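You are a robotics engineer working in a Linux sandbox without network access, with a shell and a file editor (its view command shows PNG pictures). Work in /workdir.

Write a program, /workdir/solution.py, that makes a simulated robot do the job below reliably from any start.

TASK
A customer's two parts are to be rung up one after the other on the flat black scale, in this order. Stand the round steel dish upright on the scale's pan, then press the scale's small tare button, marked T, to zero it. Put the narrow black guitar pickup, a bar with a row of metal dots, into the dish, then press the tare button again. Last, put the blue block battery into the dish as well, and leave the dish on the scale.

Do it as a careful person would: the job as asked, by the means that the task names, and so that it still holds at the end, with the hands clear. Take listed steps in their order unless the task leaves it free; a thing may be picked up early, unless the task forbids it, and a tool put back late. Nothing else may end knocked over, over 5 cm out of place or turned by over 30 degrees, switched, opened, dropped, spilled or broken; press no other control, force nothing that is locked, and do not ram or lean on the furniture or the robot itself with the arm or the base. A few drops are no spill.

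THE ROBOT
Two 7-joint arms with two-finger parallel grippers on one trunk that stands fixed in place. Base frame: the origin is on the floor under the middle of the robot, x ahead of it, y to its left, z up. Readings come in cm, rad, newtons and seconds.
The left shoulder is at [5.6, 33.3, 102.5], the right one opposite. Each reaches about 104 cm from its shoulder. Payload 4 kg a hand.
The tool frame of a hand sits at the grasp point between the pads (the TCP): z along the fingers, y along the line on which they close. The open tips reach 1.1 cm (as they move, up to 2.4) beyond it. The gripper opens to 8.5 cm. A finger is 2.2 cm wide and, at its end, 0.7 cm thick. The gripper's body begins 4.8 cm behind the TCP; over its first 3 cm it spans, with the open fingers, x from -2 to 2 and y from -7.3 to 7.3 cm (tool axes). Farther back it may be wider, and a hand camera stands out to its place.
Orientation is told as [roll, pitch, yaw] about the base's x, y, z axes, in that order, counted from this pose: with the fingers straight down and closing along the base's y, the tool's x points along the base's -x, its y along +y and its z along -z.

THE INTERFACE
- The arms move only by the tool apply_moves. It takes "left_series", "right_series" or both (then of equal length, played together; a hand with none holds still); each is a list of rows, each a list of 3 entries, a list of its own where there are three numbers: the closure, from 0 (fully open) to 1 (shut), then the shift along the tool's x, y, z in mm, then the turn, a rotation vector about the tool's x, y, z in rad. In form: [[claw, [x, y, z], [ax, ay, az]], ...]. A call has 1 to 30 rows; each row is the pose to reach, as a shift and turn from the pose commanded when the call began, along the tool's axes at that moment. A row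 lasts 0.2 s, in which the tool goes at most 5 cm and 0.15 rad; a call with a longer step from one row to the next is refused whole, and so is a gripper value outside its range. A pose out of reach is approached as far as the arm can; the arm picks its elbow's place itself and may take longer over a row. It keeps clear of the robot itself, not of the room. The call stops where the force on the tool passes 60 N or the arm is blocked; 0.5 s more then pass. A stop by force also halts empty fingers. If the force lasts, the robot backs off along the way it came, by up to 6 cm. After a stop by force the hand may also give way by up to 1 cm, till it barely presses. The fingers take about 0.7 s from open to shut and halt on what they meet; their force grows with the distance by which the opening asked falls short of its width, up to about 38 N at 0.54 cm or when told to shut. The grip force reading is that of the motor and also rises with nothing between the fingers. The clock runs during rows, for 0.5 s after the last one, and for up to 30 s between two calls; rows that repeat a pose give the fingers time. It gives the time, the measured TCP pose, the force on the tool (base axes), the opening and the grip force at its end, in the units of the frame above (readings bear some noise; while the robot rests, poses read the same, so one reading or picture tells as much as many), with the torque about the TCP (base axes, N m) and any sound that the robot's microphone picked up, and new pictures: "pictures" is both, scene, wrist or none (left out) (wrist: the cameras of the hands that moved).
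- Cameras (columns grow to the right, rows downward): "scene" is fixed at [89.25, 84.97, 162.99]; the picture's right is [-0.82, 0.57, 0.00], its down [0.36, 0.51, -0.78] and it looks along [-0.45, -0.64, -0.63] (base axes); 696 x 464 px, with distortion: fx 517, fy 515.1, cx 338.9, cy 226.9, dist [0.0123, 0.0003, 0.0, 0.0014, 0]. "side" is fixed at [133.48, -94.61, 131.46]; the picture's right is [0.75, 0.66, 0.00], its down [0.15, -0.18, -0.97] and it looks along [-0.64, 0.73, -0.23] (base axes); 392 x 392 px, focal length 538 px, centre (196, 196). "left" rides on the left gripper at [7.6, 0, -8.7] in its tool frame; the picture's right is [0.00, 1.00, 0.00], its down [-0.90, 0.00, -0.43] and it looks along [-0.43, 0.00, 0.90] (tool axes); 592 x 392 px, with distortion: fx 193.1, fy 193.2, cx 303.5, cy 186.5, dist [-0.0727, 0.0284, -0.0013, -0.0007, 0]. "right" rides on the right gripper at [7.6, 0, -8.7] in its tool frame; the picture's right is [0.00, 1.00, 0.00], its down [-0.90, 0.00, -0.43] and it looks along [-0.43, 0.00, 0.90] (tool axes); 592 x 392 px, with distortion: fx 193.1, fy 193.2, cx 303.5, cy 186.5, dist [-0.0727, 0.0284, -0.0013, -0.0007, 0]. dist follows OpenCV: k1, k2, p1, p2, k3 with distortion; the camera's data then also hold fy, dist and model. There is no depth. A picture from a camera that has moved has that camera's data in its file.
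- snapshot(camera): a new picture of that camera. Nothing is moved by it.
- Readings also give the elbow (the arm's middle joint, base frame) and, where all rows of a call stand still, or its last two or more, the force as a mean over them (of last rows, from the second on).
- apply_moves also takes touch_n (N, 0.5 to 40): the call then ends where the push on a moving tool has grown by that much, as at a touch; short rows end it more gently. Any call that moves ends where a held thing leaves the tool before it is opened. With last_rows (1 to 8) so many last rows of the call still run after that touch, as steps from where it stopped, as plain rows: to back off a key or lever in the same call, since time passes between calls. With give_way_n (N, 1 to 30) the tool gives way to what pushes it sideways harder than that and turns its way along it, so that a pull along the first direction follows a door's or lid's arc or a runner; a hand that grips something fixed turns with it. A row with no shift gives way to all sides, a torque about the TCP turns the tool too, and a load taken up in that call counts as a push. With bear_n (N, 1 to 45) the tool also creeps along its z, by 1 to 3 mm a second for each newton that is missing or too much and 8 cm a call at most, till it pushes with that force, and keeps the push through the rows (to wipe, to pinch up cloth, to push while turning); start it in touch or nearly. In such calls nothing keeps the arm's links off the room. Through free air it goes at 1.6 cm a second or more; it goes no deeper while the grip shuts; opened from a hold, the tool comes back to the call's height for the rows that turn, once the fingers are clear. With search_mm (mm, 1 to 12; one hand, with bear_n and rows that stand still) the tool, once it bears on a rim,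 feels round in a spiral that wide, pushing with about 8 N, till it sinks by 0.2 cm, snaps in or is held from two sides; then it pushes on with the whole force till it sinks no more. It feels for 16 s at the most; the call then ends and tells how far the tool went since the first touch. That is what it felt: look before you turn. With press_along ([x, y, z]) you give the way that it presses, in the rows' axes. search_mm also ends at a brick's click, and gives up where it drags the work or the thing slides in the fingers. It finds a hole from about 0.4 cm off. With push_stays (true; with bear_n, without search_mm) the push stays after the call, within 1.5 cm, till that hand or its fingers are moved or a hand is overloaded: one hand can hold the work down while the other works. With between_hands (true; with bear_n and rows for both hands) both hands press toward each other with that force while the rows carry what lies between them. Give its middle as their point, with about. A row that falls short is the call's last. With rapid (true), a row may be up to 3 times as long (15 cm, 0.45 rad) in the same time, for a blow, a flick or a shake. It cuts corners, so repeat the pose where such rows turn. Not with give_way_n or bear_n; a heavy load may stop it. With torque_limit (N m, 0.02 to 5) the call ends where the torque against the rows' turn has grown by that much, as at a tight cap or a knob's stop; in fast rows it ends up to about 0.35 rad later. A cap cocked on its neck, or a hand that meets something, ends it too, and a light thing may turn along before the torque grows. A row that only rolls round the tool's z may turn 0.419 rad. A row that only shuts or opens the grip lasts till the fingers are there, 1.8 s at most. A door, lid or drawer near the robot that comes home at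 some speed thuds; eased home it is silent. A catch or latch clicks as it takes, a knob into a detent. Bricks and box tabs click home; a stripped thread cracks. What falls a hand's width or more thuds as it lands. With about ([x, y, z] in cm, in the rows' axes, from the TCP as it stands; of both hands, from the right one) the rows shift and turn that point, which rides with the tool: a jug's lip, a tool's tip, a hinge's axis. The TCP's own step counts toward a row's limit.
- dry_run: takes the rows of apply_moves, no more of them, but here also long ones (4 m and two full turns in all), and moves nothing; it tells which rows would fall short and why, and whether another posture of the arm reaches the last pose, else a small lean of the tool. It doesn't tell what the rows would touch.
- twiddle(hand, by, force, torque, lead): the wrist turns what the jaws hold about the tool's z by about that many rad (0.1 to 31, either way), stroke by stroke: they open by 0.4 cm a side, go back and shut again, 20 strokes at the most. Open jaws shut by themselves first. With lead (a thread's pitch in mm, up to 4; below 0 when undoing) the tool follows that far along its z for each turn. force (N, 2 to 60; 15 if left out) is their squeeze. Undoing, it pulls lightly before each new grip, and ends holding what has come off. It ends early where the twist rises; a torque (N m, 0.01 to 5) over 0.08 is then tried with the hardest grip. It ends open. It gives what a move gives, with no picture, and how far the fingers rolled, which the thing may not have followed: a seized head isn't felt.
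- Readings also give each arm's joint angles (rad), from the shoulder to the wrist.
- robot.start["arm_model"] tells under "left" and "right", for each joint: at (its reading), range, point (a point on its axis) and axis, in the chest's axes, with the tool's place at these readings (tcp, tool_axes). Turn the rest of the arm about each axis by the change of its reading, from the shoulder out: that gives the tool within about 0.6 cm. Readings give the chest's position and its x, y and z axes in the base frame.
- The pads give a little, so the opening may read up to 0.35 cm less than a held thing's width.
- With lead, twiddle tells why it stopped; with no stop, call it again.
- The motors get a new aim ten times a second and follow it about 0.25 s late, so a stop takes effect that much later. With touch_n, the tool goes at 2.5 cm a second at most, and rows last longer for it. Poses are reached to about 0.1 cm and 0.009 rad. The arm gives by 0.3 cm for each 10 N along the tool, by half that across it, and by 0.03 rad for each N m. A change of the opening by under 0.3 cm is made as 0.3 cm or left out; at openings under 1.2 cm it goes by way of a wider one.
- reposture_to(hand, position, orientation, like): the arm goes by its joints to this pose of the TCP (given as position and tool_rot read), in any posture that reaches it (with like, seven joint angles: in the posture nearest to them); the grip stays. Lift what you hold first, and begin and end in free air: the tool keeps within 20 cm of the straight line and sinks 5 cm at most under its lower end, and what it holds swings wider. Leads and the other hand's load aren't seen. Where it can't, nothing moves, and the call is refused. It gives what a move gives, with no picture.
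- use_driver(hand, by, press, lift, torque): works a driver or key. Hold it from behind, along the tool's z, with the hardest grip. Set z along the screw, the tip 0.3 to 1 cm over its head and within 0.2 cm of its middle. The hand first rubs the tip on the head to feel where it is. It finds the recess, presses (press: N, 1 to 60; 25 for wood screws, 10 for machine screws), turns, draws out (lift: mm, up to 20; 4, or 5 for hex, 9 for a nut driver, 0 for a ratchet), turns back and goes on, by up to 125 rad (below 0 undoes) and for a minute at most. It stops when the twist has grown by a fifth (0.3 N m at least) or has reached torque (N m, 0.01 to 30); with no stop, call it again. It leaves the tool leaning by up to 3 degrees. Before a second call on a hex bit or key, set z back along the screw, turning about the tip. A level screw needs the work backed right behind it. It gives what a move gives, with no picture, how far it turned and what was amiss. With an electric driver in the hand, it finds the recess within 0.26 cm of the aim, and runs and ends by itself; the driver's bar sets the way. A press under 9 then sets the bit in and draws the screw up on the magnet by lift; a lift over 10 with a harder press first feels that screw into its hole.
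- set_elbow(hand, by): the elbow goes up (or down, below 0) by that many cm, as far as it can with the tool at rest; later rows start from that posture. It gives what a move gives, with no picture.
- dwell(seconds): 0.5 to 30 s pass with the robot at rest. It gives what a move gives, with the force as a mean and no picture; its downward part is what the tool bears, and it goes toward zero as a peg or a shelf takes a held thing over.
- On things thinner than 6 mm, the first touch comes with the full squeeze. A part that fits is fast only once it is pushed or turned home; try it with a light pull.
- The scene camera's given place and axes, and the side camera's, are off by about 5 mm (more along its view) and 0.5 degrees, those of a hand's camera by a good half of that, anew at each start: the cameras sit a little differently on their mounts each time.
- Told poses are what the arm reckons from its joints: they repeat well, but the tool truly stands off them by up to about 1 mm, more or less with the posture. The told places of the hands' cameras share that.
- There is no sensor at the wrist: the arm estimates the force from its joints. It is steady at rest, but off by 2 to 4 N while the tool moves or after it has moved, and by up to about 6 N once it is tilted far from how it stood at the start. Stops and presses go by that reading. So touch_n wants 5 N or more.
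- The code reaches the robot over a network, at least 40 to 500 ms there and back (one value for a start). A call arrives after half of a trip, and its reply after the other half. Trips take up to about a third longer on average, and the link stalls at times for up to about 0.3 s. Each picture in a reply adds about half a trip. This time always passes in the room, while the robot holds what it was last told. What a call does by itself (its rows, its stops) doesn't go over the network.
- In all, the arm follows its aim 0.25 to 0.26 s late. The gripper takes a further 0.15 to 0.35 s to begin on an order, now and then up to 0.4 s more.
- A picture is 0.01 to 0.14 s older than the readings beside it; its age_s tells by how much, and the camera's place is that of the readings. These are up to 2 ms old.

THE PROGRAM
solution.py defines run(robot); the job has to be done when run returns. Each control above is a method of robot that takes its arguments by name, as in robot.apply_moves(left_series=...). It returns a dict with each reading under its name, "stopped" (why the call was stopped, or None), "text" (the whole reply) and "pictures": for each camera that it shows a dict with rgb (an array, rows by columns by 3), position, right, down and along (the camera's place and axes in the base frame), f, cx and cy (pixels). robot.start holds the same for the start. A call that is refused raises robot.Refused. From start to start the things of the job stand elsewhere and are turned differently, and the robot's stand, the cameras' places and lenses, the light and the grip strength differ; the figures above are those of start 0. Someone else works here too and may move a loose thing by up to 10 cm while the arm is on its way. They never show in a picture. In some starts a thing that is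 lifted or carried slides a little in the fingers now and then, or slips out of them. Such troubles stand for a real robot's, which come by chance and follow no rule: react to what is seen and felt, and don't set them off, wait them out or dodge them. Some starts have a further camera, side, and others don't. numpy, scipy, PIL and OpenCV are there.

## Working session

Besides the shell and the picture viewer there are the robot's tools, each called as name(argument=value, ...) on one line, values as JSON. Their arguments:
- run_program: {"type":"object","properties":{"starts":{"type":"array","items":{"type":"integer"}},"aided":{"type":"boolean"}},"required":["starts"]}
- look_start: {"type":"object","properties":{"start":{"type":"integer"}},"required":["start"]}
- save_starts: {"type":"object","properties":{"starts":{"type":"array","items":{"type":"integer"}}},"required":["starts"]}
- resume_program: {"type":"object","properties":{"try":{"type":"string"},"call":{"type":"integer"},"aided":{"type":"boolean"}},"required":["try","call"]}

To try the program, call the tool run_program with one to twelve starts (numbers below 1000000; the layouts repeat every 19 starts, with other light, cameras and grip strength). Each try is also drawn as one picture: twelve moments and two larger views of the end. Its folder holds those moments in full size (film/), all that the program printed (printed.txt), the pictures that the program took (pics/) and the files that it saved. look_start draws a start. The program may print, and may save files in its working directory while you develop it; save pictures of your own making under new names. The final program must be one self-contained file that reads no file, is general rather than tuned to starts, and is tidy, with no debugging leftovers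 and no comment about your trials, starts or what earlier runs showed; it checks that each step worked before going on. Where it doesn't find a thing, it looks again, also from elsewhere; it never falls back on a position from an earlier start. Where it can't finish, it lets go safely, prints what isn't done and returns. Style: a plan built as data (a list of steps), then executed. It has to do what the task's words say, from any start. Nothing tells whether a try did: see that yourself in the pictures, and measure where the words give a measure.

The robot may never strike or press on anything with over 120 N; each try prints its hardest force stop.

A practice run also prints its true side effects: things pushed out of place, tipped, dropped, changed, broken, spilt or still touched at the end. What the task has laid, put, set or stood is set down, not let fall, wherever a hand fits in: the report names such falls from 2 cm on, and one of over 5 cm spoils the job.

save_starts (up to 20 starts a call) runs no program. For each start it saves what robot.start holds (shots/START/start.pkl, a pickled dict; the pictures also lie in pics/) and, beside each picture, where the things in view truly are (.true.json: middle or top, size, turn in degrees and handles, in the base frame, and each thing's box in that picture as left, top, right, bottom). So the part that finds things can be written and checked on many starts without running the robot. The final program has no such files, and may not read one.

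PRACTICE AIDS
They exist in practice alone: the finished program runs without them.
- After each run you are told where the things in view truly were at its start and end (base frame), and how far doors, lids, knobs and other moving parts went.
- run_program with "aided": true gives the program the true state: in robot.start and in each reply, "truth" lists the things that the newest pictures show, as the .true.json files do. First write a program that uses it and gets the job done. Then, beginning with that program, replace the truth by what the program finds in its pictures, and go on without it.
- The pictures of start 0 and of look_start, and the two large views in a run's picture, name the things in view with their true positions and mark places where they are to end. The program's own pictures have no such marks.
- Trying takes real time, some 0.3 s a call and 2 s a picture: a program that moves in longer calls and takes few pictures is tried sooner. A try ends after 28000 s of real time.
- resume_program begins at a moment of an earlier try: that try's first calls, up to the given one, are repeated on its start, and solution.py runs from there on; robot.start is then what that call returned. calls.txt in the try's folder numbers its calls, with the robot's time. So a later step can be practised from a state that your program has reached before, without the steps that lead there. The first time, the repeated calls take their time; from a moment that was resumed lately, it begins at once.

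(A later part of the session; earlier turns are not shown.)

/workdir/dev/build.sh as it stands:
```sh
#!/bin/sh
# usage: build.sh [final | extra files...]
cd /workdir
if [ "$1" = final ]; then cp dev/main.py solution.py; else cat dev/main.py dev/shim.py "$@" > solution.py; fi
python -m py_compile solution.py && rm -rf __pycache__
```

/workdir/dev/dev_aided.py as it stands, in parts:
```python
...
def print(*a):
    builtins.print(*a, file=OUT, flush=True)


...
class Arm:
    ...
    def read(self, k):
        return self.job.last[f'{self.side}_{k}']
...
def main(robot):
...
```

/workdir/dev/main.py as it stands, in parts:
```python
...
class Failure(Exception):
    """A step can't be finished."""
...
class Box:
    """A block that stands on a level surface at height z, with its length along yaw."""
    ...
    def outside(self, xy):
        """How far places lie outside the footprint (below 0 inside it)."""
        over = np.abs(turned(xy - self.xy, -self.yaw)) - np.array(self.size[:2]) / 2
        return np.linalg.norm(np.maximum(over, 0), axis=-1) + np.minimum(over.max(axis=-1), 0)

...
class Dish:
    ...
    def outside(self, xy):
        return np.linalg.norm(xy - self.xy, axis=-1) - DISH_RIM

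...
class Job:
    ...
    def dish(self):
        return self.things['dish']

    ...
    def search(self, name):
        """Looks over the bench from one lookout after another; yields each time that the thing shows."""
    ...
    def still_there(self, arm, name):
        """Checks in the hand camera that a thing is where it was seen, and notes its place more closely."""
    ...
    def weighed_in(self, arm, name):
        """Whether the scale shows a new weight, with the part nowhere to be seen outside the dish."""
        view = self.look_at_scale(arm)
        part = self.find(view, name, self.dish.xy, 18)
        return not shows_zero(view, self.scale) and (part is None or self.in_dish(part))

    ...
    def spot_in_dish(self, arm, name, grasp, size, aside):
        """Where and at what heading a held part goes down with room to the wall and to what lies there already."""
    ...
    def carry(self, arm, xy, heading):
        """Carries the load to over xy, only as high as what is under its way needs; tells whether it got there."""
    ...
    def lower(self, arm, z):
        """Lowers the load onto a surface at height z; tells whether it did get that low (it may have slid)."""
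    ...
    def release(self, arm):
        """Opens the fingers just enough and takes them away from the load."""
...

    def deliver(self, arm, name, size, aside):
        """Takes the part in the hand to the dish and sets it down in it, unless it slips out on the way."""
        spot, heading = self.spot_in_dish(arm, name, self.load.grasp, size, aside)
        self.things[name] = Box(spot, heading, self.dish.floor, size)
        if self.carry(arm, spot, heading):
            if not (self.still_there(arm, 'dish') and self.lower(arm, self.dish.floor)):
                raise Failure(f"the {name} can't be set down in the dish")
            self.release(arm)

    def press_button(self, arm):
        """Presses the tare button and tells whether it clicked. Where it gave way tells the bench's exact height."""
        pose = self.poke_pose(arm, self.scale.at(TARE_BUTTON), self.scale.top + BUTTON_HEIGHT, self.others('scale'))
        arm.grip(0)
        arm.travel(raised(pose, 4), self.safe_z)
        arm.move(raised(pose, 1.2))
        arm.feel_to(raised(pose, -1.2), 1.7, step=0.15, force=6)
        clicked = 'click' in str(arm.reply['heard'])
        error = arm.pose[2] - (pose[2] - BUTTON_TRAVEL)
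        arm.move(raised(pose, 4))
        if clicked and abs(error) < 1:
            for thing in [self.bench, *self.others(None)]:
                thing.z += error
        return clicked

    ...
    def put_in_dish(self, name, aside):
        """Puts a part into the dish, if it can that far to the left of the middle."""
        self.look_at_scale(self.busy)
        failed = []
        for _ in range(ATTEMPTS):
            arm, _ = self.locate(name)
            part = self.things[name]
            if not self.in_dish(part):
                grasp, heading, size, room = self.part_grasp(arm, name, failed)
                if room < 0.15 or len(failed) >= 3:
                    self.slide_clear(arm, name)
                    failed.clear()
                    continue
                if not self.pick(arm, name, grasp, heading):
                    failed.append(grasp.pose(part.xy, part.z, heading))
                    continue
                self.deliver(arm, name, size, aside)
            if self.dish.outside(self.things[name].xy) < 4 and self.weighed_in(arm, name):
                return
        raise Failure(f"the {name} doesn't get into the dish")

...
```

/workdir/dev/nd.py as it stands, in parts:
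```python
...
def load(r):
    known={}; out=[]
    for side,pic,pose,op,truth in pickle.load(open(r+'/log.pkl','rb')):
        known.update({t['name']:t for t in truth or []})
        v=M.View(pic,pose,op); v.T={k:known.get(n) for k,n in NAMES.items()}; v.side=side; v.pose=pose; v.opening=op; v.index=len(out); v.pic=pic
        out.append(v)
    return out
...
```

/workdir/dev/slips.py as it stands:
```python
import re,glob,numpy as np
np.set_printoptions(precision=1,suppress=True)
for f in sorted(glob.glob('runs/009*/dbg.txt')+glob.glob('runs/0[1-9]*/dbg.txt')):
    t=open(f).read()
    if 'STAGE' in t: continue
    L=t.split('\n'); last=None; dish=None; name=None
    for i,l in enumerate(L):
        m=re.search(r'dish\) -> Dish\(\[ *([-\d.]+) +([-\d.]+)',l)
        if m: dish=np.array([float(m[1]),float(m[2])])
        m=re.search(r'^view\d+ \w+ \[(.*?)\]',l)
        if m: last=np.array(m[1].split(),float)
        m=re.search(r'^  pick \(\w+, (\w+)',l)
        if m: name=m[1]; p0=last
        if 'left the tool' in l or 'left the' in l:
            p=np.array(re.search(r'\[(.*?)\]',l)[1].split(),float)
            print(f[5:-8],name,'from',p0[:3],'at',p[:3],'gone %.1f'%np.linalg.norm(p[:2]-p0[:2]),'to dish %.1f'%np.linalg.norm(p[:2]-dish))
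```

```bash
cd /workdir; awk 'length>120' dev/main.py; sh dev/build.sh; wc -l solution.py; cat dev/shim.py | head -80
```

```text
1177 solution.py


# ---- development shim ----
import pickle as _pickle, builtins as _b, traceback as _tb, time as _time
np.set_printoptions(precision=2, suppress=True, linewidth=220)
_OUT = open('dbg.txt', 'w'); _LOG = []; _J = {}
def _p(*a): _b.print(*a, file=_OUT, flush=True)
def _fmt(v):
    if isinstance(v, Box): return f'Box({v.xy} y{np.degrees(v.yaw):.0f} z{v.z:.2f} {v.size})'
    if isinstance(v, Dish): return f'Dish({v.xy} z{v.z:.2f} {v.slope})'
    if isinstance(v, Grasp): return f'Grasp({np.array(v.offset)} d{v.depth:.2f} t{v.tilt:.2f} o{v.opening:.1f})'
    if isinstance(v, Arm): return v.side
    if isinstance(v, View): return f'view{v.index}'
    if isinstance(v, (float, np.floating)): return f'{v:.2f}'
    if isinstance(v, (tuple, list)): return '(' + ', '.join(_fmt(x) for x in v) + ')'
    return str(v)
def _trace(owner, name, args=True, skip=1):
    f = owner[name] if isinstance(owner, dict) else getattr(owner, name)
    def g(*a, **k):
        r = f(*a, **k)
        _p(f'  {name}', _fmt(a[skip:]) if args is True else _fmt([a[i] for i in args]), '->', _fmt(r))
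        return r
    if isinstance(owner, dict): owner[name] = g
    else: setattr(owner, name, g)
for _n in ('find', 'still_there', 'dish_grasp', 'part_grasp', 'spot_in_dish', 'pick', 'carry', 'lower', 'press_button', 'poke_pose', 'slide_clear', 'weighed_in'):
    if hasattr(Job, _n): _trace(Job, _n, (1, 2) if _n in ('find', 'pick', 'carry', 'spot_in_dish', 'part_grasp') else True)
_trace(Arm, 'feel_to', (0,)); _trace(globals(), 'text_length', (0,))
_trace(globals(), 'fit_part', (0, 1)); 
_fd = fit_dish
def fit_dish(*a):
    r = _fd(*a)
    if r[1] > 0.3: _p('    fit_dish', _fmt(a[0]), _fmt(r))
    return r
_view = Arm.view
def _view2(self):
    r = self.robot.snapshot(camera=self.side); pic = r['pictures'][self.side]
    v = View(pic, self.pose, self.opening); v.index = len(_LOG)
    _LOG.append((self.side, pic, self.pose, self.opening, r.get('truth')))
    _p(f'view{v.index}', self.side, self.pose, self.opening, [(t['name'][-7:], t.get('centre') or t.get('top'), t.get('yaw'), t.get('tilt')) for t in r.get('truth') or [] if t['name'][-7:] in ('ts dish', ' pickup', 'battery', 'ale pan')])
    return v
Arm.view = _view2
_apply = Arm.apply
def _apply2(self, rows, **o):
    s = _apply(self, rows, **o)
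    _J.setdefault(self.side, []).append(self.reading('joint angles'))
    if 'out of reach' in self.reply['text']: _p('    REACH', [l for l in self.reply['text'].split('\n') if 'out of reach' in l])
    if s or self.reply.get('heard') or len(rows) == 1:
        _p('   ', self.side, len(rows), self.pose, 'w', self.opening, 'F', self.reading('contact_force'), 'STOP' if s else '', (s or '')[:75], self.reply.get('heard') or '')
    return s
Arm.apply = _apply2
_move = Arm.move
def _move2(self, *goals, **o):
    s = _move(self, *goals, **o)
    e = self.pose - goals[-1]
    if not self.reply['stopped'] and (np.abs(e[:3]).max() > 0.35 or np.abs(e[3:]).max() > 0.03): _p('    SHORT', self.side, goals[-1], e)
    return s
Arm.move = _move2
for _n in {s[1] for s in PLAN}:
    def _w(f, n):
        def g(self, *a, **k):
            _p('STEP', n, a, k, 'clock', max(x.reply['clock'] for x in self.arms)); return f(self, *a, **k)
        return g
    setattr(Job, _n, _w(getattr(Job, _n), _n))
_run = run
def run(robot):
    try:
        _run(robot)
    except Exception:
        _p(_tb.format_exc()); raise
    finally:
        for k, j in _J.items(): _p('JOINTS', k, np.min(j, 0), np.max(j, 0))
        _pickle.dump(_J, open('joints.pkl', 'wb'))
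        _pickle.dump(_LOG, open('log.pkl', 'wb'))
```

run_program(starts=[3014,3015,3033,3034,3012,3013,3005,3004])

```text
start 3014: the program ran to its end; ended at 229 s after 133 calls; force stops 0; side effects: none; picture: runs/024_start3014/film.png
truly, at the start (base frame, cm): steel parts dish middle [64.9, 24.4, 92.2], turned 9.0 degrees; kitchen scale pan top [69.8, -5.0, 91.9], turned -90.0 degrees; kitchen scale tare button middle [59.4, -10.5, 92.0], slid to -0.0 (shut 0.0, open 0.2); spare guitar pickup middle [59.5, -44.2, 90.9], turned -84.0 degrees; block battery middle [62.7, -37.3, 92.5], turned 177.0 degrees; kitchen scale middle [68.0, -5.0, 91.0], turned -90.0 degrees
truly, at the end (base frame, cm): steel parts dish middle [69.5, -5.5, 94.0], turned -18.0 degrees; kitchen scale pan top [69.8, -5.0, 91.9], turned -90.0 degrees; kitchen scale tare button middle [59.4, -10.5, 92.0], slid to -0.0 (shut 0.0, open 0.2); spare guitar pickup middle [68.8, -3.5, 94.3], turned 23.0 degrees; block battery middle [70.4, -8.4, 95.7], turned -157.0 degrees; kitchen scale middle [68.0, -5.0, 91.0], turned -90.0 degrees; loose guitar neck middle [82.4, 46.5, 91.2], turned -89.0 degrees
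truly, parts that move: kitchen scale tare button slides from 0 (shut) to 2 (open) mm: -0 at the start, -0 to 1.5 on the way, -0 at the end; white jig wire turns from -8 (shut) to 22 (open) degrees: 12 at the start, 12 to 12 on the way, 12 at the end
Done: both parts are in the dish on the scale, which was tared before each.

start 3015: the program ran to its end; ended at 154 s after 89 calls; force stops 0; side effects: none; picture: runs/024_start3015/film.png
truly, at the start (base frame, cm): steel parts dish middle [64.3, 44.9, 92.2], turned 5.0 degrees; kitchen scale pan top [69.8, 5.0, 91.9], turned -90.0 degrees; kitchen scale tare button middle [59.4, -0.5, 92.0], slid to -0.0 (shut 0.0, open 0.2); spare guitar pickup middle [75.8, -22.2, 90.9], turned -135.0 degrees; block battery middle [76.0, -8.2, 92.5], turned -139.0 degrees; kitchen scale middle [68.0, 5.0, 91.0], turned -90.0 degrees
truly, at the end (base frame, cm): steel parts dish middle [69.6, 5.0, 94.0], turned -36.0 degrees; kitchen scale pan top [69.8, 5.0, 91.9], turned -90.0 degrees; kitchen scale tare button middle [59.4, -0.5, 92.0], slid to -0.0 (shut 0.0, open 0.2); spare guitar pickup middle [68.3, 6.5, 94.1], turned -149.0 degrees; block battery middle [71.1, 2.4, 95.7], turned -149.0 degrees; kitchen scale middle [68.0, 5.0, 91.0], turned -90.0 degrees
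truly, parts that move: kitchen scale tare button slides from 0 (shut) to 2 (open) mm: -0 at the start, -0 to 1.4 on the way, -0 at the end; white jig wire turns from -8 (shut) to 22 (open) degrees: 12 at the start, 12 to 12 on the way, 12 at the end
Done: both parts are in the dish on the scale, which was tared before each.

start 3033: the program ran to its end; ended at 178 s after 92 calls; force stops 0; side effects: none; picture: runs/024_start3033/film.png
truly, at the start (base frame, cm): steel parts dish middle [64.9, 24.4, 92.2], turned 9.0 degrees; kitchen scale pan top [69.8, -5.0, 91.9], turned -90.0 degrees; kitchen scale tare button middle [59.4, -10.5, 92.0], slid to -0.0 (shut 0.0, open 0.2); spare guitar pickup middle [59.5, -44.2, 90.9], turned -84.0 degrees; block battery middle [62.7, -37.3, 92.5], turned 177.0 degrees; kitchen scale middle [68.0, -5.0, 91.0], turned -90.0 degrees
truly, at the end (base frame, cm): steel parts dish middle [69.5, -4.9, 94.0], turned -18.0 degrees; kitchen scale pan top [69.8, -5.0, 91.9], turned -90.0 degrees; kitchen scale tare button middle [59.4, -10.5, 92.0], slid to -0.0 (shut 0.0, open 0.2); spare guitar pickup middle [68.2, -3.0, 94.1], turned 24.0 degrees; block battery middle [70.8, -7.2, 95.7], turned -156.0 degrees; kitchen scale middle [68.0, -5.0, 91.0], turned -90.0 degrees; loose guitar neck middle [82.4, 46.5, 91.2], turned -89.0 degrees
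truly, parts that move: kitchen scale tare button slides from 0 (shut) to 2 (open) mm: -0 at the start, -0 to 1.5 on the way, -0 at the end; white jig wire turns from -8 (shut) to 22 (open) degrees: 12 at the start, 12 to 12 on the way, 12 at the end
Done: both parts are in the dish on the scale, which was tared before each.

start 3034: the program ran to its end; ended at 182 s after 89 calls; force stops 0; side effects: none; picture: runs/024_start3034/film.png
truly, at the start (base frame, cm): steel parts dish middle [64.3, 44.9, 92.2], turned 5.0 degrees; kitchen scale pan top [69.8, 5.0, 91.9], turned -90.0 degrees; kitchen scale tare button middle [59.4, -0.5, 92.0], slid to -0.0 (shut 0.0, open 0.2); spare guitar pickup middle [75.8, -22.2, 90.9], turned -135.0 degrees; block battery middle [76.0, -8.2, 92.5], turned -139.0 degrees; kitchen scale middle [68.0, 5.0, 91.0], turned -90.0 degrees
truly, at the end (base frame, cm): steel parts dish middle [70.0, 5.2, 94.0], turned -34.0 degrees; kitchen scale pan top [69.8, 5.0, 91.9], turned -90.0 degrees; kitchen scale tare button middle [59.4, -0.5, 92.0], slid to -0.0 (shut 0.0, open 0.2); spare guitar pickup middle [69.2, 6.9, 94.1], turned -149.0 degrees; block battery middle [71.5, 3.2, 95.7], turned -149.0 degrees; kitchen scale middle [68.0, 5.0, 91.0], turned -90.0 degrees
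truly, parts that move: kitchen scale tare button slides from 0 (shut) to 2 (open) mm: -0 at the start, -0 to 1.5 on the way, -0 at the end; white jig wire turns from -8 (shut) to 22 (open) degrees: 12 at the start, 12 to 12 on the way, 12 at the end; red pliers handle turns from 0 (shut) to 32 (open) degrees: -0 at the start, -0 to -0 on the way, -0 at the end
Done: both parts are in the dish on the scale, which was tared before each.

start 3012: the program ran to its end; ended at 176 s after 104 calls; force stops 0; side effects: none; picture: runs/024_start3012/film.png
truly, at the start (base frame, cm): steel parts dish middle [70.2, 45.8, 92.2], turned 31.0 degrees; kitchen scale pan top [74.8, 0.0, 91.9], turned -90.0 degrees; kitchen scale tare button middle [64.4, -5.5, 92.0], slid to -0.0 (shut 0.0, open 0.2); spare guitar pickup middle [79.8, -27.5, 90.9], turned 141.0 degrees; block battery middle [66.9, -30.5, 92.5], turned -55.0 degrees
truly, at the end (base frame, cm): steel parts dish middle [74.9, 0.1, 94.0], turned -10.0 degrees; kitchen scale pan top [74.8, 0.0, 91.9], turned -90.0 degrees; kitchen scale tare button middle [64.4, -5.5, 92.0], slid to -0.0 (shut 0.0, open 0.2); spare guitar pickup middle [73.8, 2.0, 94.1], turned -154.0 degrees; block battery middle [76.1, -2.0, 95.7], turned 26.0 degrees
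truly, parts that move: kitchen scale tare button slides from 0 (shut) to 2 (open) mm: -0 at the start, -0 to 1.5 on the way, -0 at the end; white jig wire turns from -8 (shut) to 22 (open) degrees: 12 at the start, 12 to 12 on the way, 12 at the end
Done: both parts are in the dish on the scale, which was tared before each.

start 3013: the program ran to its end; ended at 169 s after 90 calls; force stops 0; side effects: none; picture: runs/024_start3013/film.png
truly, at the start (base frame, cm): steel parts dish middle [68.3, 35.4, 92.2], turned -140.0 degrees; kitchen scale pan top [74.8, 0.0, 91.9], turned -90.0 degrees; kitchen scale tare button middle [64.4, -5.5, 92.0], slid to -0.0 (shut 0.0, open 0.2); spare guitar pickup middle [64.4, -31.2, 90.9], turned 20.0 degrees; block battery middle [82.7, -41.0, 92.5], turned -9.0 degrees; kitchen scale middle [73.0, 0.0, 91.0], turned -90.0 degrees
truly, at the end (base frame, cm): steel parts dish middle [74.9, 0.2, 94.0], turned -167.0 degrees; kitchen scale pan top [74.8, 0.0, 91.9], turned -90.0 degrees; kitchen scale tare button middle [64.4, -5.5, 92.0], slid to -0.0 (shut 0.0, open 0.2); spare guitar pickup middle [73.2, 2.3, 94.1], turned 26.0 degrees; block battery middle [75.3, -1.9, 95.7], turned 26.0 degrees
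truly, parts that move: kitchen scale tare button slides from 0 (shut) to 2 (open) mm: -0 at the start, -0 to 1.4 on the way, -0 at the end; white jig wire turns from -8 (shut) to 22 (open) degrees: 12 at the start, 12 to 12 on the way, 12 at the end
Done: both parts are in the dish on the scale, which was tared before each.

start 3005: the program ran to its end; ended at 175 s after 89 calls; force stops 0; side effects: none; picture: runs/024_start3005/film.png
truly, at the start (base frame, cm): steel parts dish middle [68.1, 21.3, 92.2], turned -35.0 degrees; kitchen scale pan top [74.8, -5.0, 91.9], turned -90.0 degrees; kitchen scale tare button middle [64.4, -10.5, 92.0], slid to -0.0 (shut 0.0, open 0.2); spare guitar pickup middle [76.0, -44.8, 90.9], turned 7.0 degrees; block battery middle [66.4, -28.5, 92.5], turned -7.0 degrees
truly, at the end (base frame, cm): steel parts dish middle [75.3, -4.5, 94.0], turned -50.0 degrees; kitchen scale pan top [74.8, -5.0, 91.9], turned -90.0 degrees; kitchen scale tare button middle [64.4, -10.5, 92.0], slid to -0.0 (shut 0.0, open 0.2); spare guitar pickup middle [74.1, -2.3, 94.1], turned 23.0 degrees; block battery middle [76.3, -6.5, 95.7], turned 23.0 degrees; kitchen scale middle [73.0, -5.0, 91.0], turned -90.0 degrees
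truly, parts that move: kitchen scale tare button slides from 0 (shut) to 2 (open) mm: -0 at the start, -0 to 1.5 on the way, -0 at the end; white jig wire turns from -8 (shut) to 22 (open) degrees: 12 at the start, 12 to 12 on the way, 12 at the end; red pliers handle turns from 0 (shut) to 32 (open) degrees: -0 at the start, -0 to -0 on the way, -0 at the end
Done: both parts are in the dish on the scale, which was tared before each.

start 3004: the program ran to its end; ended at 166 s after 89 calls; force stops 0; side effects: none; picture: runs/024_start3004/film.png
truly, at the start (base frame, cm): steel parts dish middle [54.8, 25.8, 92.2], turned 8.0 degrees; kitchen scale pan top [64.8, -5.0, 91.9], turned -90.0 degrees; kitchen scale tare button middle [54.4, -10.5, 92.0], slid to -0.0 (shut 0.0, open 0.2); spare guitar pickup middle [60.6, -19.6, 90.9], turned 45.0 degrees; block battery middle [72.4, -40.9, 92.5], turned -39.0 degrees; kitchen scale middle [63.0, -5.0, 91.0], turned -90.0 degrees
truly, at the end (base frame, cm): steel parts dish middle [64.7, -5.5, 94.0], turned -20.0 degrees; kitchen scale pan top [64.8, -5.0, 91.9], turned -90.0 degrees; kitchen scale tare button middle [54.4, -10.5, 92.0], slid to -0.0 (shut 0.0, open 0.2); spare guitar pickup middle [63.5, -3.6, 94.1], turned 25.0 degrees; block battery middle [66.0, -7.8, 95.7], turned 25.0 degrees; loose guitar neck middle [77.4, 46.5, 91.2], turned -89.0 degrees; kitchen scale middle [63.0, -5.0, 91.0], turned -90.0 degrees; sanding block middle [83.0, -25.0, 91.6], turned -18.0 degrees; white jig wire middle [84.9, 21.3, 92.0], turned to 12.0 degrees (shut -8.0, open 22.0); potentiometer wiring jig middle [86.5, 25.0, 91.6], turned -81.0 degrees
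truly, parts that move: kitchen scale tare button slides from 0 (shut) to 2 (open) mm: -0 at the start, -0 to 1.5 on the way, -0 at the end; white jig wire turns from -8 (shut) to 22 (open) degrees: 12 at the start, 12 to 12 on the way, 12 at the end
Done: both parts are in the dish on the scale, which was tared before each.
```

```bash
cd /workdir; python dev/brief.py '024*' | sed 's/STOP\[[^]]*\]/ST/g; s/@[0-9]*//g' | cut -c1-250; python dev/slips.py 2>&1 | tail -12
```

```text
024_start3004 | surve | stand f0.10 pick f1.27 | tare f1.11 click t3.00 | put_i r2.4 f0.04 pick f1.25 t3.95 w+ | tare f0.99 click t3.00 | put_i r20.6 f0.09 pick f1.27 t4.20 w+ | check t4.20
024_start3005 | surve | stand f0.05 pick f1.24 | tare f1.17 click t3.00 | put_i r9.5 f0.10 pick f1.28 t4.00 w+ | tare f0.98 click t2.95 | put_i r7.4 f0.02 pick f1.35 t4.20 w+ | check t4.20
024_start3012 | surve | stand f0.10 pick f2.10 | tare f1.09 click t3.00 | put_i r3.7 f0.03 pick ST DROP r5.1 f0.09 pick f1.47 t4.00 w+ | tare f1.00 click t2.95 | put_i r14.3 f0.07 pick f1.22 t4.20 w+ | check t4.25
024_start3013 | surve | stand f0.06 pick f1.11 | tare f1.08 click t2.85 | put_i r15.0 f0.05 pick f1.35 t3.85 w+ | tare f0.99 click t2.90 | put_i r24.5 f0.09 pick f1.28 t4.05 w+ | check t4.10
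024_start3014 | surve | stand f0.09 pick f1.18 | tare f1.04 click t2.95 | put_i r3.1 f0.05 pick ST DROP r2.9 f0.04 pick f1.27 t3.90 w+ | tare f1.04 click t2.90 | put_i r16.4 f0.07 pick ST DROP r3.9 f0.08 pick ST DROP r2.1 f0.02 pick ST DROP r2.1 f0.1
024_start3015 | surve | stand f0.07 pick f1.59 | tare f1.11 click t2.95 | put_i r9.0 f0.07 pick f1.54 t3.95 w+ | tare f0.99 click t2.95 | put_i no-scal(20) r1.4 f0.12 pick f1.22 t4.15 w+ | check t4.10
024_start3033 | surve | stand f0.08 pick f1.78 | tare f1.05 click t3.00 | put_i r3.2 f0.14 pick f1.25 t4.05 w+ | tare f1.02 click t3.00 | put_i r16.5 f0.09 pick f1.53 t4.20 w+ | check t4.25
024_start3034 | surve | stand f0.08 pick f1.46 | tare f1.14 click t3.00 | put_i r9.7 f0.05 pick f1.29 t4.00 w+ | tare f0.99 click t3.00 | put_i no-scal(20) r1.4 f0.10 pick f1.24 t4.20 w+ | check t4.20
020_start1009 battery from [ 72.2 -40.9  93.6] at [ 70.3 -31.   97. ] gone 10.1 to dish 26.2
020_start1010 pickup from [ 75.6 -44.7  92.9] at [ 74.8 -32.   96.5] gone 12.8 to dish 26.8
020_start1010 pickup from [ 76.  -35.3  93. ] at [ 74.7 -19.7  99.8] gone 15.6 to dish 14.5
020_start1010 battery from [ 65.6 -28.3  93.7] at [ 68.9 -21.2  98.3] gone 7.8 to dish 16.9
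020_start1011 battery from [ 56.6 -20.3  93.6] at [ 61.1 -14.3  98. ] gone 7.5 to dish 16.4
021_start1011 dish from [61.7 46.  94. ] at [61.7 37.3 97.2] gone 8.8 to dish 12.1
021_start2006 pickup from [ 64.1 -31.   92.9] at [ 66.2 -24.1  96.5] gone 7.3 to dish 26.3
024_start3012 pickup from [ 80.  -27.3  93. ] at [ 79.2 -23.6  96.2] gone 3.8 to dish 24.4
024_start3014 pickup from [ 59.5 -44.9  92.8] at [ 60.  -43.   99.4] gone 2.0 to dish 38.6
024_start3014 battery from [ 62.8 -37.4  93.7] at [ 67.  -21.  101.4] gone 17.0 to dish 15.6
024_start3014 battery from [ 66.5 -23.1  93.6] at [ 67.7 -18.9 103.4] gone 4.3 to dish 13.1
024_start3014 battery from [ 67.2 -20.8  93.6] at [ 67.6 -19.5 102.9] gone 1.4 to dish 13.7
```

View /workdir/runs/024_start3014/film.png

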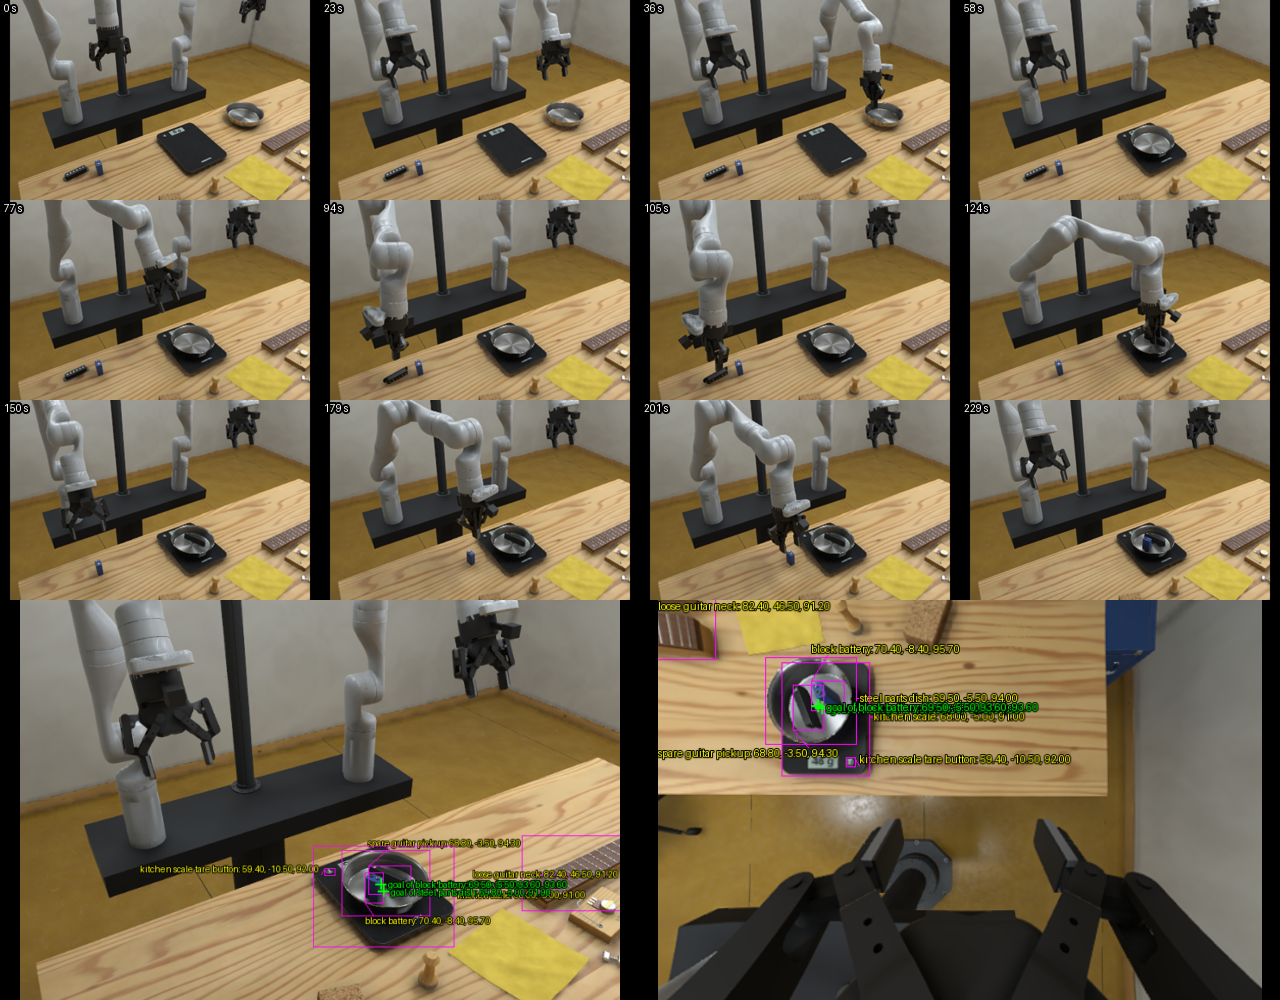

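```bash
cd /workdir; grep -n "" runs/024_start3014/dbg.txt | sed -n '/battery.*aside/,$p' | grep -v 'fit_dish\|fit_part' | cut -c1-230 | head -90
```

```text
206:STEP put_in_dish () {'name': 'battery', 'aside': -2.6} clock 145.4
207:view22 right [ 59.47  -9.05 106.09   0.42   0.44   0.  ] 8.53 []
210:  find (view22, dish) -> Dish([69.51 -5.61] z91.88 [0. 0.])
211:  find (view22, scale) -> Box([68.14 -5.25] y-1 z90.08 (22.0, 17.0, 1.8))
214:  find (view22, dish) -> Dish([69.51 -5.61] z91.88 [0. 0.])
216:  find (view22, pickup) -> Box([68.7  -3.77] y26 z93.23 (8.2, 2.0, 1.6))
219:  find (view22, dish) -> Dish([69.56 -5.6 ] z91.88 [0. 0.])
220:view23 right [ 56.75 -37.15 103.09  -0.08   0.45   0.  ] 8.53 []
222:  find (view23, battery) -> Box([ 62.8  -37.38] y0 z90.08 (2.6, 1.8, 4.6))
223:  part_grasp (right, battery) -> (Grasp([0.16 0.  ] d3.54 t0.15 o4.8), -0.00, (2.60, 1.80, 4.60), 16.43)
224:    right 1 [ 56.77 -37.11 103.1   -0.07   0.45   0.  ] w 4.8 F [-0.4, -0.7, -0.3]   
225:view24 right [ 62.67 -37.37  98.71   0.     0.16  -0.  ] 4.8 []
227:  still_there (right, battery) -> True
228:    right 1 [ 62.68 -37.51  98.47   0.     0.15   0.  ] w 4.8 F [-1.0, -0.8, 1.0]   
229:  feel_to (right) -> 0.07
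230:view25 right [ 62.76 -37.43  93.65  -0.01   0.15   0.  ] 4.8 []
232:  still_there (right, battery) -> True
233:    right 1 [ 62.75 -37.43  93.68  -0.01   0.15   0.  ] w 1.75 F [0.7, -0.9, -0.4]   
234:  pick (right, battery) -> True
235:  spot_in_dish (right, battery) -> ([70.6  -7.98], 0.41)
236:    right 22 [ 67.02 -20.98 101.37   0.22   0.16   0.  ] w 0.0 F [1.4, 0.0, -1.6] STOP stopped in row 13 (right hand): the held thing left the tool; the commanded 
237:  carry (right, [70.6  -7.98]) -> False
238:    right 1 [ 61.27 -22.12 103.09   0.2    0.44   0.  ] w 8.47 F [-0.3, -0.1, 0.3]   
239:view26 right [ 61.27 -22.12 103.09   0.2    0.44   0.  ] 8.47 []
242:  find (view26, dish) -> Dish([69.62 -5.94] z91.88 [0. 0.])
243:  find (view26, scale) -> Box([68.18 -5.22] y1 z90.08 (22.0, 17.0, 1.8))
246:  find (view26, dish) -> Dish([69.62 -5.94] z91.88 [0. 0.])
248:  find (view26, battery) -> Box([ 66.57 -23.09] y10 z90.08 (2.6, 1.8, 4.6))
249:  part_grasp (right, battery) -> (Grasp([0.16 0.  ] d3.54 t0.15 o4.8), 0.17, (2.60, 1.80, 4.60), 3.94)
250:    right 1 [ 61.27 -22.12 103.09   0.2    0.44   0.  ] w 4.8 F [-0.4, 0.0, 0.2]   
251:view27 right [ 66.48 -23.11  98.89   0.17   0.15  -0.  ] 4.8 []
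253:  still_there (right, battery) -> True
254:    right 1 [ 66.44 -23.2   98.39   0.18   0.15   0.  ] w 4.8 F [0.4, 0.3, 0.6]   
255:  feel_to (right) -> 0.08
256:view28 right [ 66.5  -23.07  93.56   0.18   0.15  -0.  ] 4.8 []
258:  still_there (right, battery) -> True
259:    right 1 [ 66.5  -23.06  93.56   0.18   0.15  -0.  ] w 1.75 F [0.7, -0.9, -0.3]   
260:  pick (right, battery) -> True
261:  spot_in_dish (right, battery) -> ([70.64 -8.33], 0.40)
262:    right 14 [ 67.69 -18.92 103.38   0.24   0.15  -0.  ] w 0.0 F [-1.2, 0.9, 0.1] STOP stopped in row 8 (right hand): the held thing left the tool; the commanded  
263:  carry (right, [70.64 -8.33]) -> False
264:    right 1 [ 62.01 -20.22 103.05   0.23   0.44   0.  ] w 8.53 F [-0.7, 0.6, 0.8]   
265:view29 right [ 62.01 -20.22 103.05   0.23   0.44   0.  ] 8.53 []
268:  find (view29, dish) -> Dish([69.6  -5.94] z91.88 [0. 0.])
269:  find (view29, scale) -> Box([68.22 -5.38] y0 z90.08 (22.0, 17.0, 1.8))
272:  find (view29, dish) -> Dish([69.6  -5.94] z91.88 [0. 0.])
274:  find (view29, battery) -> Box([ 67.22 -20.76] y10 z90.08 (2.6, 1.8, 4.6))
275:  part_grasp (right, battery) -> (Grasp([0.16 0.  ] d3.54 t0.15 o4.8), 0.17, (2.60, 1.80, 4.60), 2.17)
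276:    right 1 [ 62.01 -20.22 103.05   0.23   0.44   0.  ] w 4.85 F [-0.7, 0.6, 0.9]   
277:view30 right [ 67.06 -20.83  98.83   0.17   0.15  -0.  ] 4.85 []
279:  still_there (right, battery) -> True
280:    right 1 [ 67.23 -20.76  98.43   0.18   0.15   0.01] w 4.85 F [0.8, -2.6, -0.1]   
281:  feel_to (right) -> 0.02
282:view31 right [ 67.2  -20.81  93.61   0.18   0.15  -0.  ] 4.85 []
284:  still_there (right, battery) -> True
285:    right 1 [ 67.19 -20.81  93.65   0.18   0.15  -0.  ] w 1.75 F [0.8, -1.6, 0.6]   
286:  pick (right, battery) -> True
287:  spot_in_dish (right, battery) -> ([70.62 -8.33], 0.40)
288:    right 13 [ 67.58 -19.46 102.92   0.2    0.15   0.  ] w 0.0 F [-0.8, 0.6, 0.7] STOP stopped in row 6 (right hand): the held thing left the tool; the commanded  
289:  carry (right, [70.62 -8.33]) -> False
290:    right 1 [ 61.86 -20.77 103.1    0.22   0.44  -0.  ] w 8.53 F [-0.3, -0.9, -0.4]   
291:view32 right [ 61.86 -20.77 103.1    0.22   0.44  -0.  ] 8.53 []
294:  find (view32, dish) -> Dish([69.62 -5.93] z91.88 [0. 0.])
295:  find (view32, scale) -> Box([68.24 -5.35] y-0 z90.08 (22.0, 17.0, 1.8))
298:  find (view32, dish) -> Dish([69.62 -5.93] z91.88 [0. 0.])
300:  find (view32, battery) -> Box([ 67.23 -20.97] y10 z90.08 (2.6, 1.8, 4.6))
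301:  part_grasp (right, battery) -> (Grasp([0.16 0.  ] d3.54 t0.15 o4.8), 0.17, (2.60, 1.80, 4.60), 2.18)
302:    right 1 [ 61.86 -20.77 103.09   0.22   0.44  -0.  ] w 4.8 F [-0.2, -0.9, -0.4]   
303:view33 right [ 67.12 -20.96  98.83   0.17   0.15   0.  ] 4.8 []
305:  still_there (right, battery) -> True
306:    right 1 [ 67.19 -20.99  98.46   0.18   0.15  -0.  ] w 4.8 F [0.2, 0.4, -1.9]   
307:  feel_to (right) -> 0.10
308:view34 right [ 67.21 -20.94  93.53   0.17   0.15  -0.  ] 4.8 []
310:  still_there (right, battery) -> True
311:    right 1 [ 67.21 -20.95  93.59   0.17   0.15  -0.  ] w 1.75 F [0.2, -0.1, 1.5]   
312:  pick (right, battery) -> True
313:  spot_in_dish (right, battery) -> ([70.64 -8.32], 0.40)
314:  carry (right, [70.64 -8.32]) -> True
315:view35 right [ 70.43  -8.41 101.61   0.4    0.15   0.01] 1.75 []
317:  still_there (right, dish) -> True
318:    right 22 [70.48 -8.47 96.81  0.4   0.15  0.01] w 1.75 F [0.4, 0.8, 1.5] STOP stopped in row 22 (right hand): the force on the tool changed by as much as 
319:  feel_to (right) -> 1.25
320:  lower (right, 93.23) -> True
321:    right 1 [70.47 -8.47 96.8   0.4   0.15  0.01] w 2.92 F [0.3, 0.7, 0.9]   
322:    right 1 [ 59.63  -9.25 105.99   0.42   0.44  -0.  ] w 8.53 F [0.0, 0.5, 1.5]   
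323:view36 right [ 59.63  -9.25 105.99   0.42   0.44  -0.  ] 8.53 []
327:  find (view36, dish) -> Dish([69.55 -5.6 ] z91.88 [0. 0.])
328:  find (view36, scale) -> Box([68.12 -5.  ] y0 z90.08 (22.0, 17.0, 1.8))
332:  find (view36, dish) -> Dish([69.55 -5.6 ] z91.88 [0. 0.])
335:  find (view36, pickup) -> Box([68.72 -3.75] y26 z93.23 (8.2, 2.0, 1.6))
```

```bash
cd /workdir; python dev/slips.py | wc -l; python dev/slips.py; cat dev/slips.py
```

```text
26
010_start13 pickup from [ 76.  -22.2  92.9] at [ 73.5 -11.5  98.3] gone 11.0 to dish 16.9
010_start16 pickup from [ 72.6 -38.3  92.8] at [ 69.7 -13.9 100.3] gone 24.5 to dish 13.9
011_start20 battery from [ 60.3 -46.3  93.8] at [ 67.8 -13.9 101.5] gone 33.3 to dish 13.8
011_start23 pickup from [ 63.2 -31.5  92.9] at [ 64.2 -25.6  96.4] gone 6.0 to dish 25.9
011_start25 pickup from [ 76.3 -31.8  92.9] at [ 72.  -12.2 100.9] gone 20.0 to dish 12.1
011_start27 battery from [ 68.8 -23.4  93.8] at [ 69.5 -16.4  97.3] gone 7.1 to dish 21.3
017_start113 pickup from [ 66.9 -20.1  92.8] at [ 67.4 -10.5  99. ] gone 9.6 to dish 15.9
017_start113 battery from [ 54.9 -22.5  93.7] at [63.  -9.6 98.9] gone 15.2 to dish 16.2
017_start120 pickup from [ 76.4 -31.4  93. ] at [ 72.1 -14.3  99.6] gone 17.6 to dish 14.4
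020_start1003 pickup from [ 58.  -33.5  93. ] at [ 59.  -30.2  96.3] gone 3.5 to dish 31.6
020_start1003 battery from [ 65.6 -41.7  93.6] at [ 66.6 -34.4  97.2] gone 7.4 to dish 34.0
020_start1004 pickup from [ 72.6 -38.4  92.9] at [ 70.4 -15.7  98.6] gone 22.7 to dish 15.8
020_start1004 battery from [ 63.1 -46.8  93.7] at [ 65.  -36.   97.1] gone 11.0 to dish 36.4
020_start1007 battery from [ 71.  -36.3  93.7] at [ 71.  -23.6  97.2] gone 12.8 to dish 28.6
020_start1009 battery from [ 72.2 -40.9  93.6] at [ 70.3 -31.   97. ] gone 10.1 to dish 26.2
020_start1010 pickup from [ 75.6 -44.7  92.9] at [ 74.8 -32.   96.5] gone 12.8 to dish 26.8
020_start1010 pickup from [ 76.  -35.3  93. ] at [ 74.7 -19.7  99.8] gone 15.6 to dish 14.5
020_start1010 battery from [ 65.6 -28.3  93.7] at [ 68.9 -21.2  98.3] gone 7.8 to dish 16.9
020_start1011 battery from [ 56.6 -20.3  93.6] at [ 61.1 -14.3  98. ] gone 7.5 to dish 16.4
021_start1011 dish from [61.7 46.  94. ] at [61.7 37.3 97.2] gone 8.8 to dish 12.1
021_start2006 pickup from [ 64.1 -31.   92.9] at [ 66.2 -24.1  96.5] gone 7.3 to dish 26.3
024_start3012 pickup from [ 80.  -27.3  93. ] at [ 79.2 -23.6  96.2] gone 3.8 to dish 24.4
024_start3014 pickup from [ 59.5 -44.9  92.8] at [ 60.  -43.   99.4] gone 2.0 to dish 38.6
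024_start3014 battery from [ 62.8 -37.4  93.7] at [ 67.  -21.  101.4] gone 17.0 to dish 15.6
024_start3014 battery from [ 66.5 -23.1  93.6] at [ 67.7 -18.9 103.4] gone 4.3 to dish 13.1
024_start3014 battery from [ 67.2 -20.8  93.6] at [ 67.6 -19.5 102.9] gone 1.4 to dish 13.7
import re,glob,numpy as np
np.set_printoptions(precision=1,suppress=True)
for f in sorted(glob.glob('runs/009*/dbg.txt')+glob.glob('runs/0[1-9]*/dbg.txt')):
    t=open(f).read()
    if 'STAGE' in t: continue
    L=t.split('\n'); last=None; dish=None; name=None
    for i,l in enumerate(L):
        m=re.search(r'dish\) -> Dish\(\[ *([-\d.]+) +([-\d.]+)',l)
        if m: dish=np.array([float(m[1]),float(m[2])])
        m=re.search(r'^view\d+ \w+ \[(.*?)\]',l)
        if m: last=np.array(m[1].split(),float)
        m=re.search(r'^  pick \(\w+, (\w+)',l)
        if m: name=m[1]; p0=last
        if 'left the tool' in l or 'left the' in l:
            p=np.array(re.search(r'\[(.*?)\]',l)[1].split(),float)
            print(f[5:-8],name,'from',p0[:3],'at',p[:3],'gone %.1f'%np.linalg.norm(p[:2]-p0[:2]),'to dish %.1f'%np.linalg.norm(p[:2]-dish))
```

```bash
cd /workdir; cat > dev/e_seen.py <<'EOF'
import re,glob,collections
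c=collections.Counter(); miss=[]
for f in sorted(glob.glob('runs/01[5-9]*/dbg.txt')+glob.glob('runs/02*/dbg.txt')):
    L=open(f).read().split('\n')
    for i,l in enumerate(L):
        m=re.search(r'^  weighed_in \(\w+, (\w+)\) -> (\w+)',l)
        if m:
            prev=[x for x in L[max(0,i-8):i] if re.search(r'^  find \(view\d+, %s\)'%m[1],x)]
            seen=bool(prev) and 'Box' in prev[-1]
            c[m[1],m[2],seen]+=1
            if not seen: miss.append((f,m[1],prev[-1:] ))
print(c)
for x in miss: print(x)
EOF
python dev/e_seen.py
```

```text
Counter({('battery', 'True', True): 67, ('pickup', 'True', True): 65, ('battery', 'False', True): 13, ('pickup', 'False', True): 8, ('pickup', 'True', False): 2, ('battery', 'False', False): 1})
('runs/015_start36/dbg.txt', 'pickup', ['  find (view18, pickup) -> None'])
('runs/015_start37/dbg.txt', 'battery', ['  find (view46, battery) -> None'])
('runs/018_start40/dbg.txt', 'pickup', ['  find (view8, pickup) -> None'])
```

```bash
cd /workdir; python - <<'EOF'
s=open('dev/main.py').read()
old=s[s.index("    def deliver(self"):s.index("    def press_button(self")]
new='''    def deliver(self, arm, name, size, aside):
        """Takes the part in the hand to the dish and sets it down in it; gives False if it slips out on the way."""
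        spot, heading = self.spot_in_dish(arm, name, self.load.grasp, size, aside)
        self.things[name] = Box(spot, heading, self.dish.floor, size)
        if not self.carry(arm, spot, heading):
            return False
        if not (self.still_there(arm, 'dish') and self.lower(arm, self.dish.floor)):
            raise Failure(f"the {name} can't be set down in the dish")
        self.release(arm)
        return True

'''
s=s.replace(old,new)
old='''                self.deliver(arm, name, size, aside)
            if self.dish.outside(self.things[name].xy) < 4 and self.weighed_in(arm, name):
                return
'''
new='''                if not self.deliver(arm, name, size, aside):
                    continue
            if self.weighed_in(arm, name):
                return
'''
assert old in s
s=s.replace(old,new)
open('dev/main.py','w').write(s)
EOF
awk 'length>120' dev/main.py; grep -c '' dev/main.py
grep -H 'still_there.*False' runs/0*/dbg.txt | cut -c1-120 | tail -30; cat dev/stage.py; cat dev/from_pickup.py
```

```text
1107
runs/009_start4/dbg.txt:  still_there (left, dish) -> False
runs/010_start17/dbg.txt:  still_there (left, dish) -> False
runs/010_start8/dbg.txt:  still_there (left, dish) -> False
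runs/011_start20/dbg.txt:  still_there (left, dish) -> False
runs/011_start21/dbg.txt:  still_there (left, dish) -> False
runs/011_start25/dbg.txt:  still_there (left, dish) -> False
runs/013_start17/dbg.txt:  still_there (left, dish) -> False
runs/013_start26/dbg.txt:  still_there (right, pickup) -> False
runs/014_start30/dbg.txt:  still_there (right, pickup) -> False
runs/015_start32/dbg.txt:  still_there (right, battery) -> False
runs/015_start32/dbg.txt:  still_there (right, battery) -> False
runs/015_start32/dbg.txt:  still_there (right, battery) -> False
runs/015_start32/dbg.txt:  still_there (right, battery) -> False
runs/015_start32/dbg.txt:  still_there (right, battery) -> False
runs/015_start36/dbg.txt:  still_there (right, battery) -> False
runs/015_start37/dbg.txt:  still_there (right, pickup) -> False
runs/015_start38/dbg.txt:  still_there (left, dish) -> False
runs/015_start39/dbg.txt:  still_there (left, dish) -> False
runs/015_start40/dbg.txt:  still_there (left, pickup) -> False
runs/015_start40/dbg.txt:  still_there (left, pickup) -> False
runs/016_start100/dbg.txt:  still_there (right, pickup) -> False
runs/016_start103/dbg.txt:  still_there (left, dish) -> False
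runs/016_start105/dbg.txt:  still_there (right, pickup) -> False
runs/017_start115/dbg.txt:  still_there (left, dish) -> False
runs/020_start1007/dbg.txt:  still_there (right, pickup) -> False
runs/021_start1009/dbg.txt:  still_there (left, dish) -> False
runs/021_start2002/dbg.txt:  still_there (right, pickup) -> False
runs/021_start2006/dbg.txt:  still_there (left, dish) -> False
runs/022_start16/dbg.txt:  still_there (right, pickup) -> False
runs/023_start10/dbg.txt:  still_there (left, dish) -> False


# ---- staged drops ----
_carry0 = Job.carry
_LEFT = {'dish': 1, 'pickup': 3, 'battery': 3}
_RANGE = {'dish': (3, 14), 'pickup': (6.3, 10.5), 'battery': (6.5, 10.5)}
def _carry1(self, arm, xy, heading):
    name = self.load.name
    if not hasattr(self, 'rng'):
        self.rng = np.random.default_rng(int(abs(self.scale.xy[0]) * 1e6) % 100000)
    if _LEFT[name] <= 0:
        return _carry0(self, arm, xy, heading)
    _LEFT[name] -= 1
    want = self.rng.uniform(*_RANGE[name])
    centre = self.scale.at(PAN) if name == 'dish' else self.dish.xy
    start = np.r_[self.load_place(arm), arm.pose[3]]
    path = np.linspace(start, np.r_[xy, heading], 200)
    k = np.argmin(np.abs(np.linalg.norm(path[:, :2] - centre, axis=1) - want))
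    _carry0(self, arm, path[k, :2], path[k, 2] + self.rng.normal(0, 0.25))
    _p('STAGE drop', name, round(want, 1), arm.pose)
    arm.grip(arm.opening + (2.5 if name == 'dish' else 1.5))
    if name == 'dish': arm.move(drawn_back(arm.pose, 5))
    arm.grip(0)
    return False
Job.carry = _carry1

PLAN[:] = [PLAN[0]] + PLAN[3:]
```

```bash
cd /workdir; sed -e "s/_LEFT = .*/_LEFT = {'dish': 0, 'pickup': 1, 'battery': 1}/" -e "s/_RANGE = .*/_RANGE = {'dish': (3, 14), 'pickup': (1.0, 6.5), 'battery': (1.0, 6.5)}/" dev/stage.py > dev/stage3.py; sh dev/build.sh dev/stage3.py; tail -25 solution.py | head -8
```

```text
# ---- staged drops ----
_carry0 = Job.carry
_LEFT = {'dish': 0, 'pickup': 1, 'battery': 1}
_RANGE = {'dish': (3, 14), 'pickup': (1.0, 6.5), 'battery': (1.0, 6.5)}
def _carry1(self, arm, xy, heading):
    name = self.load.name
```

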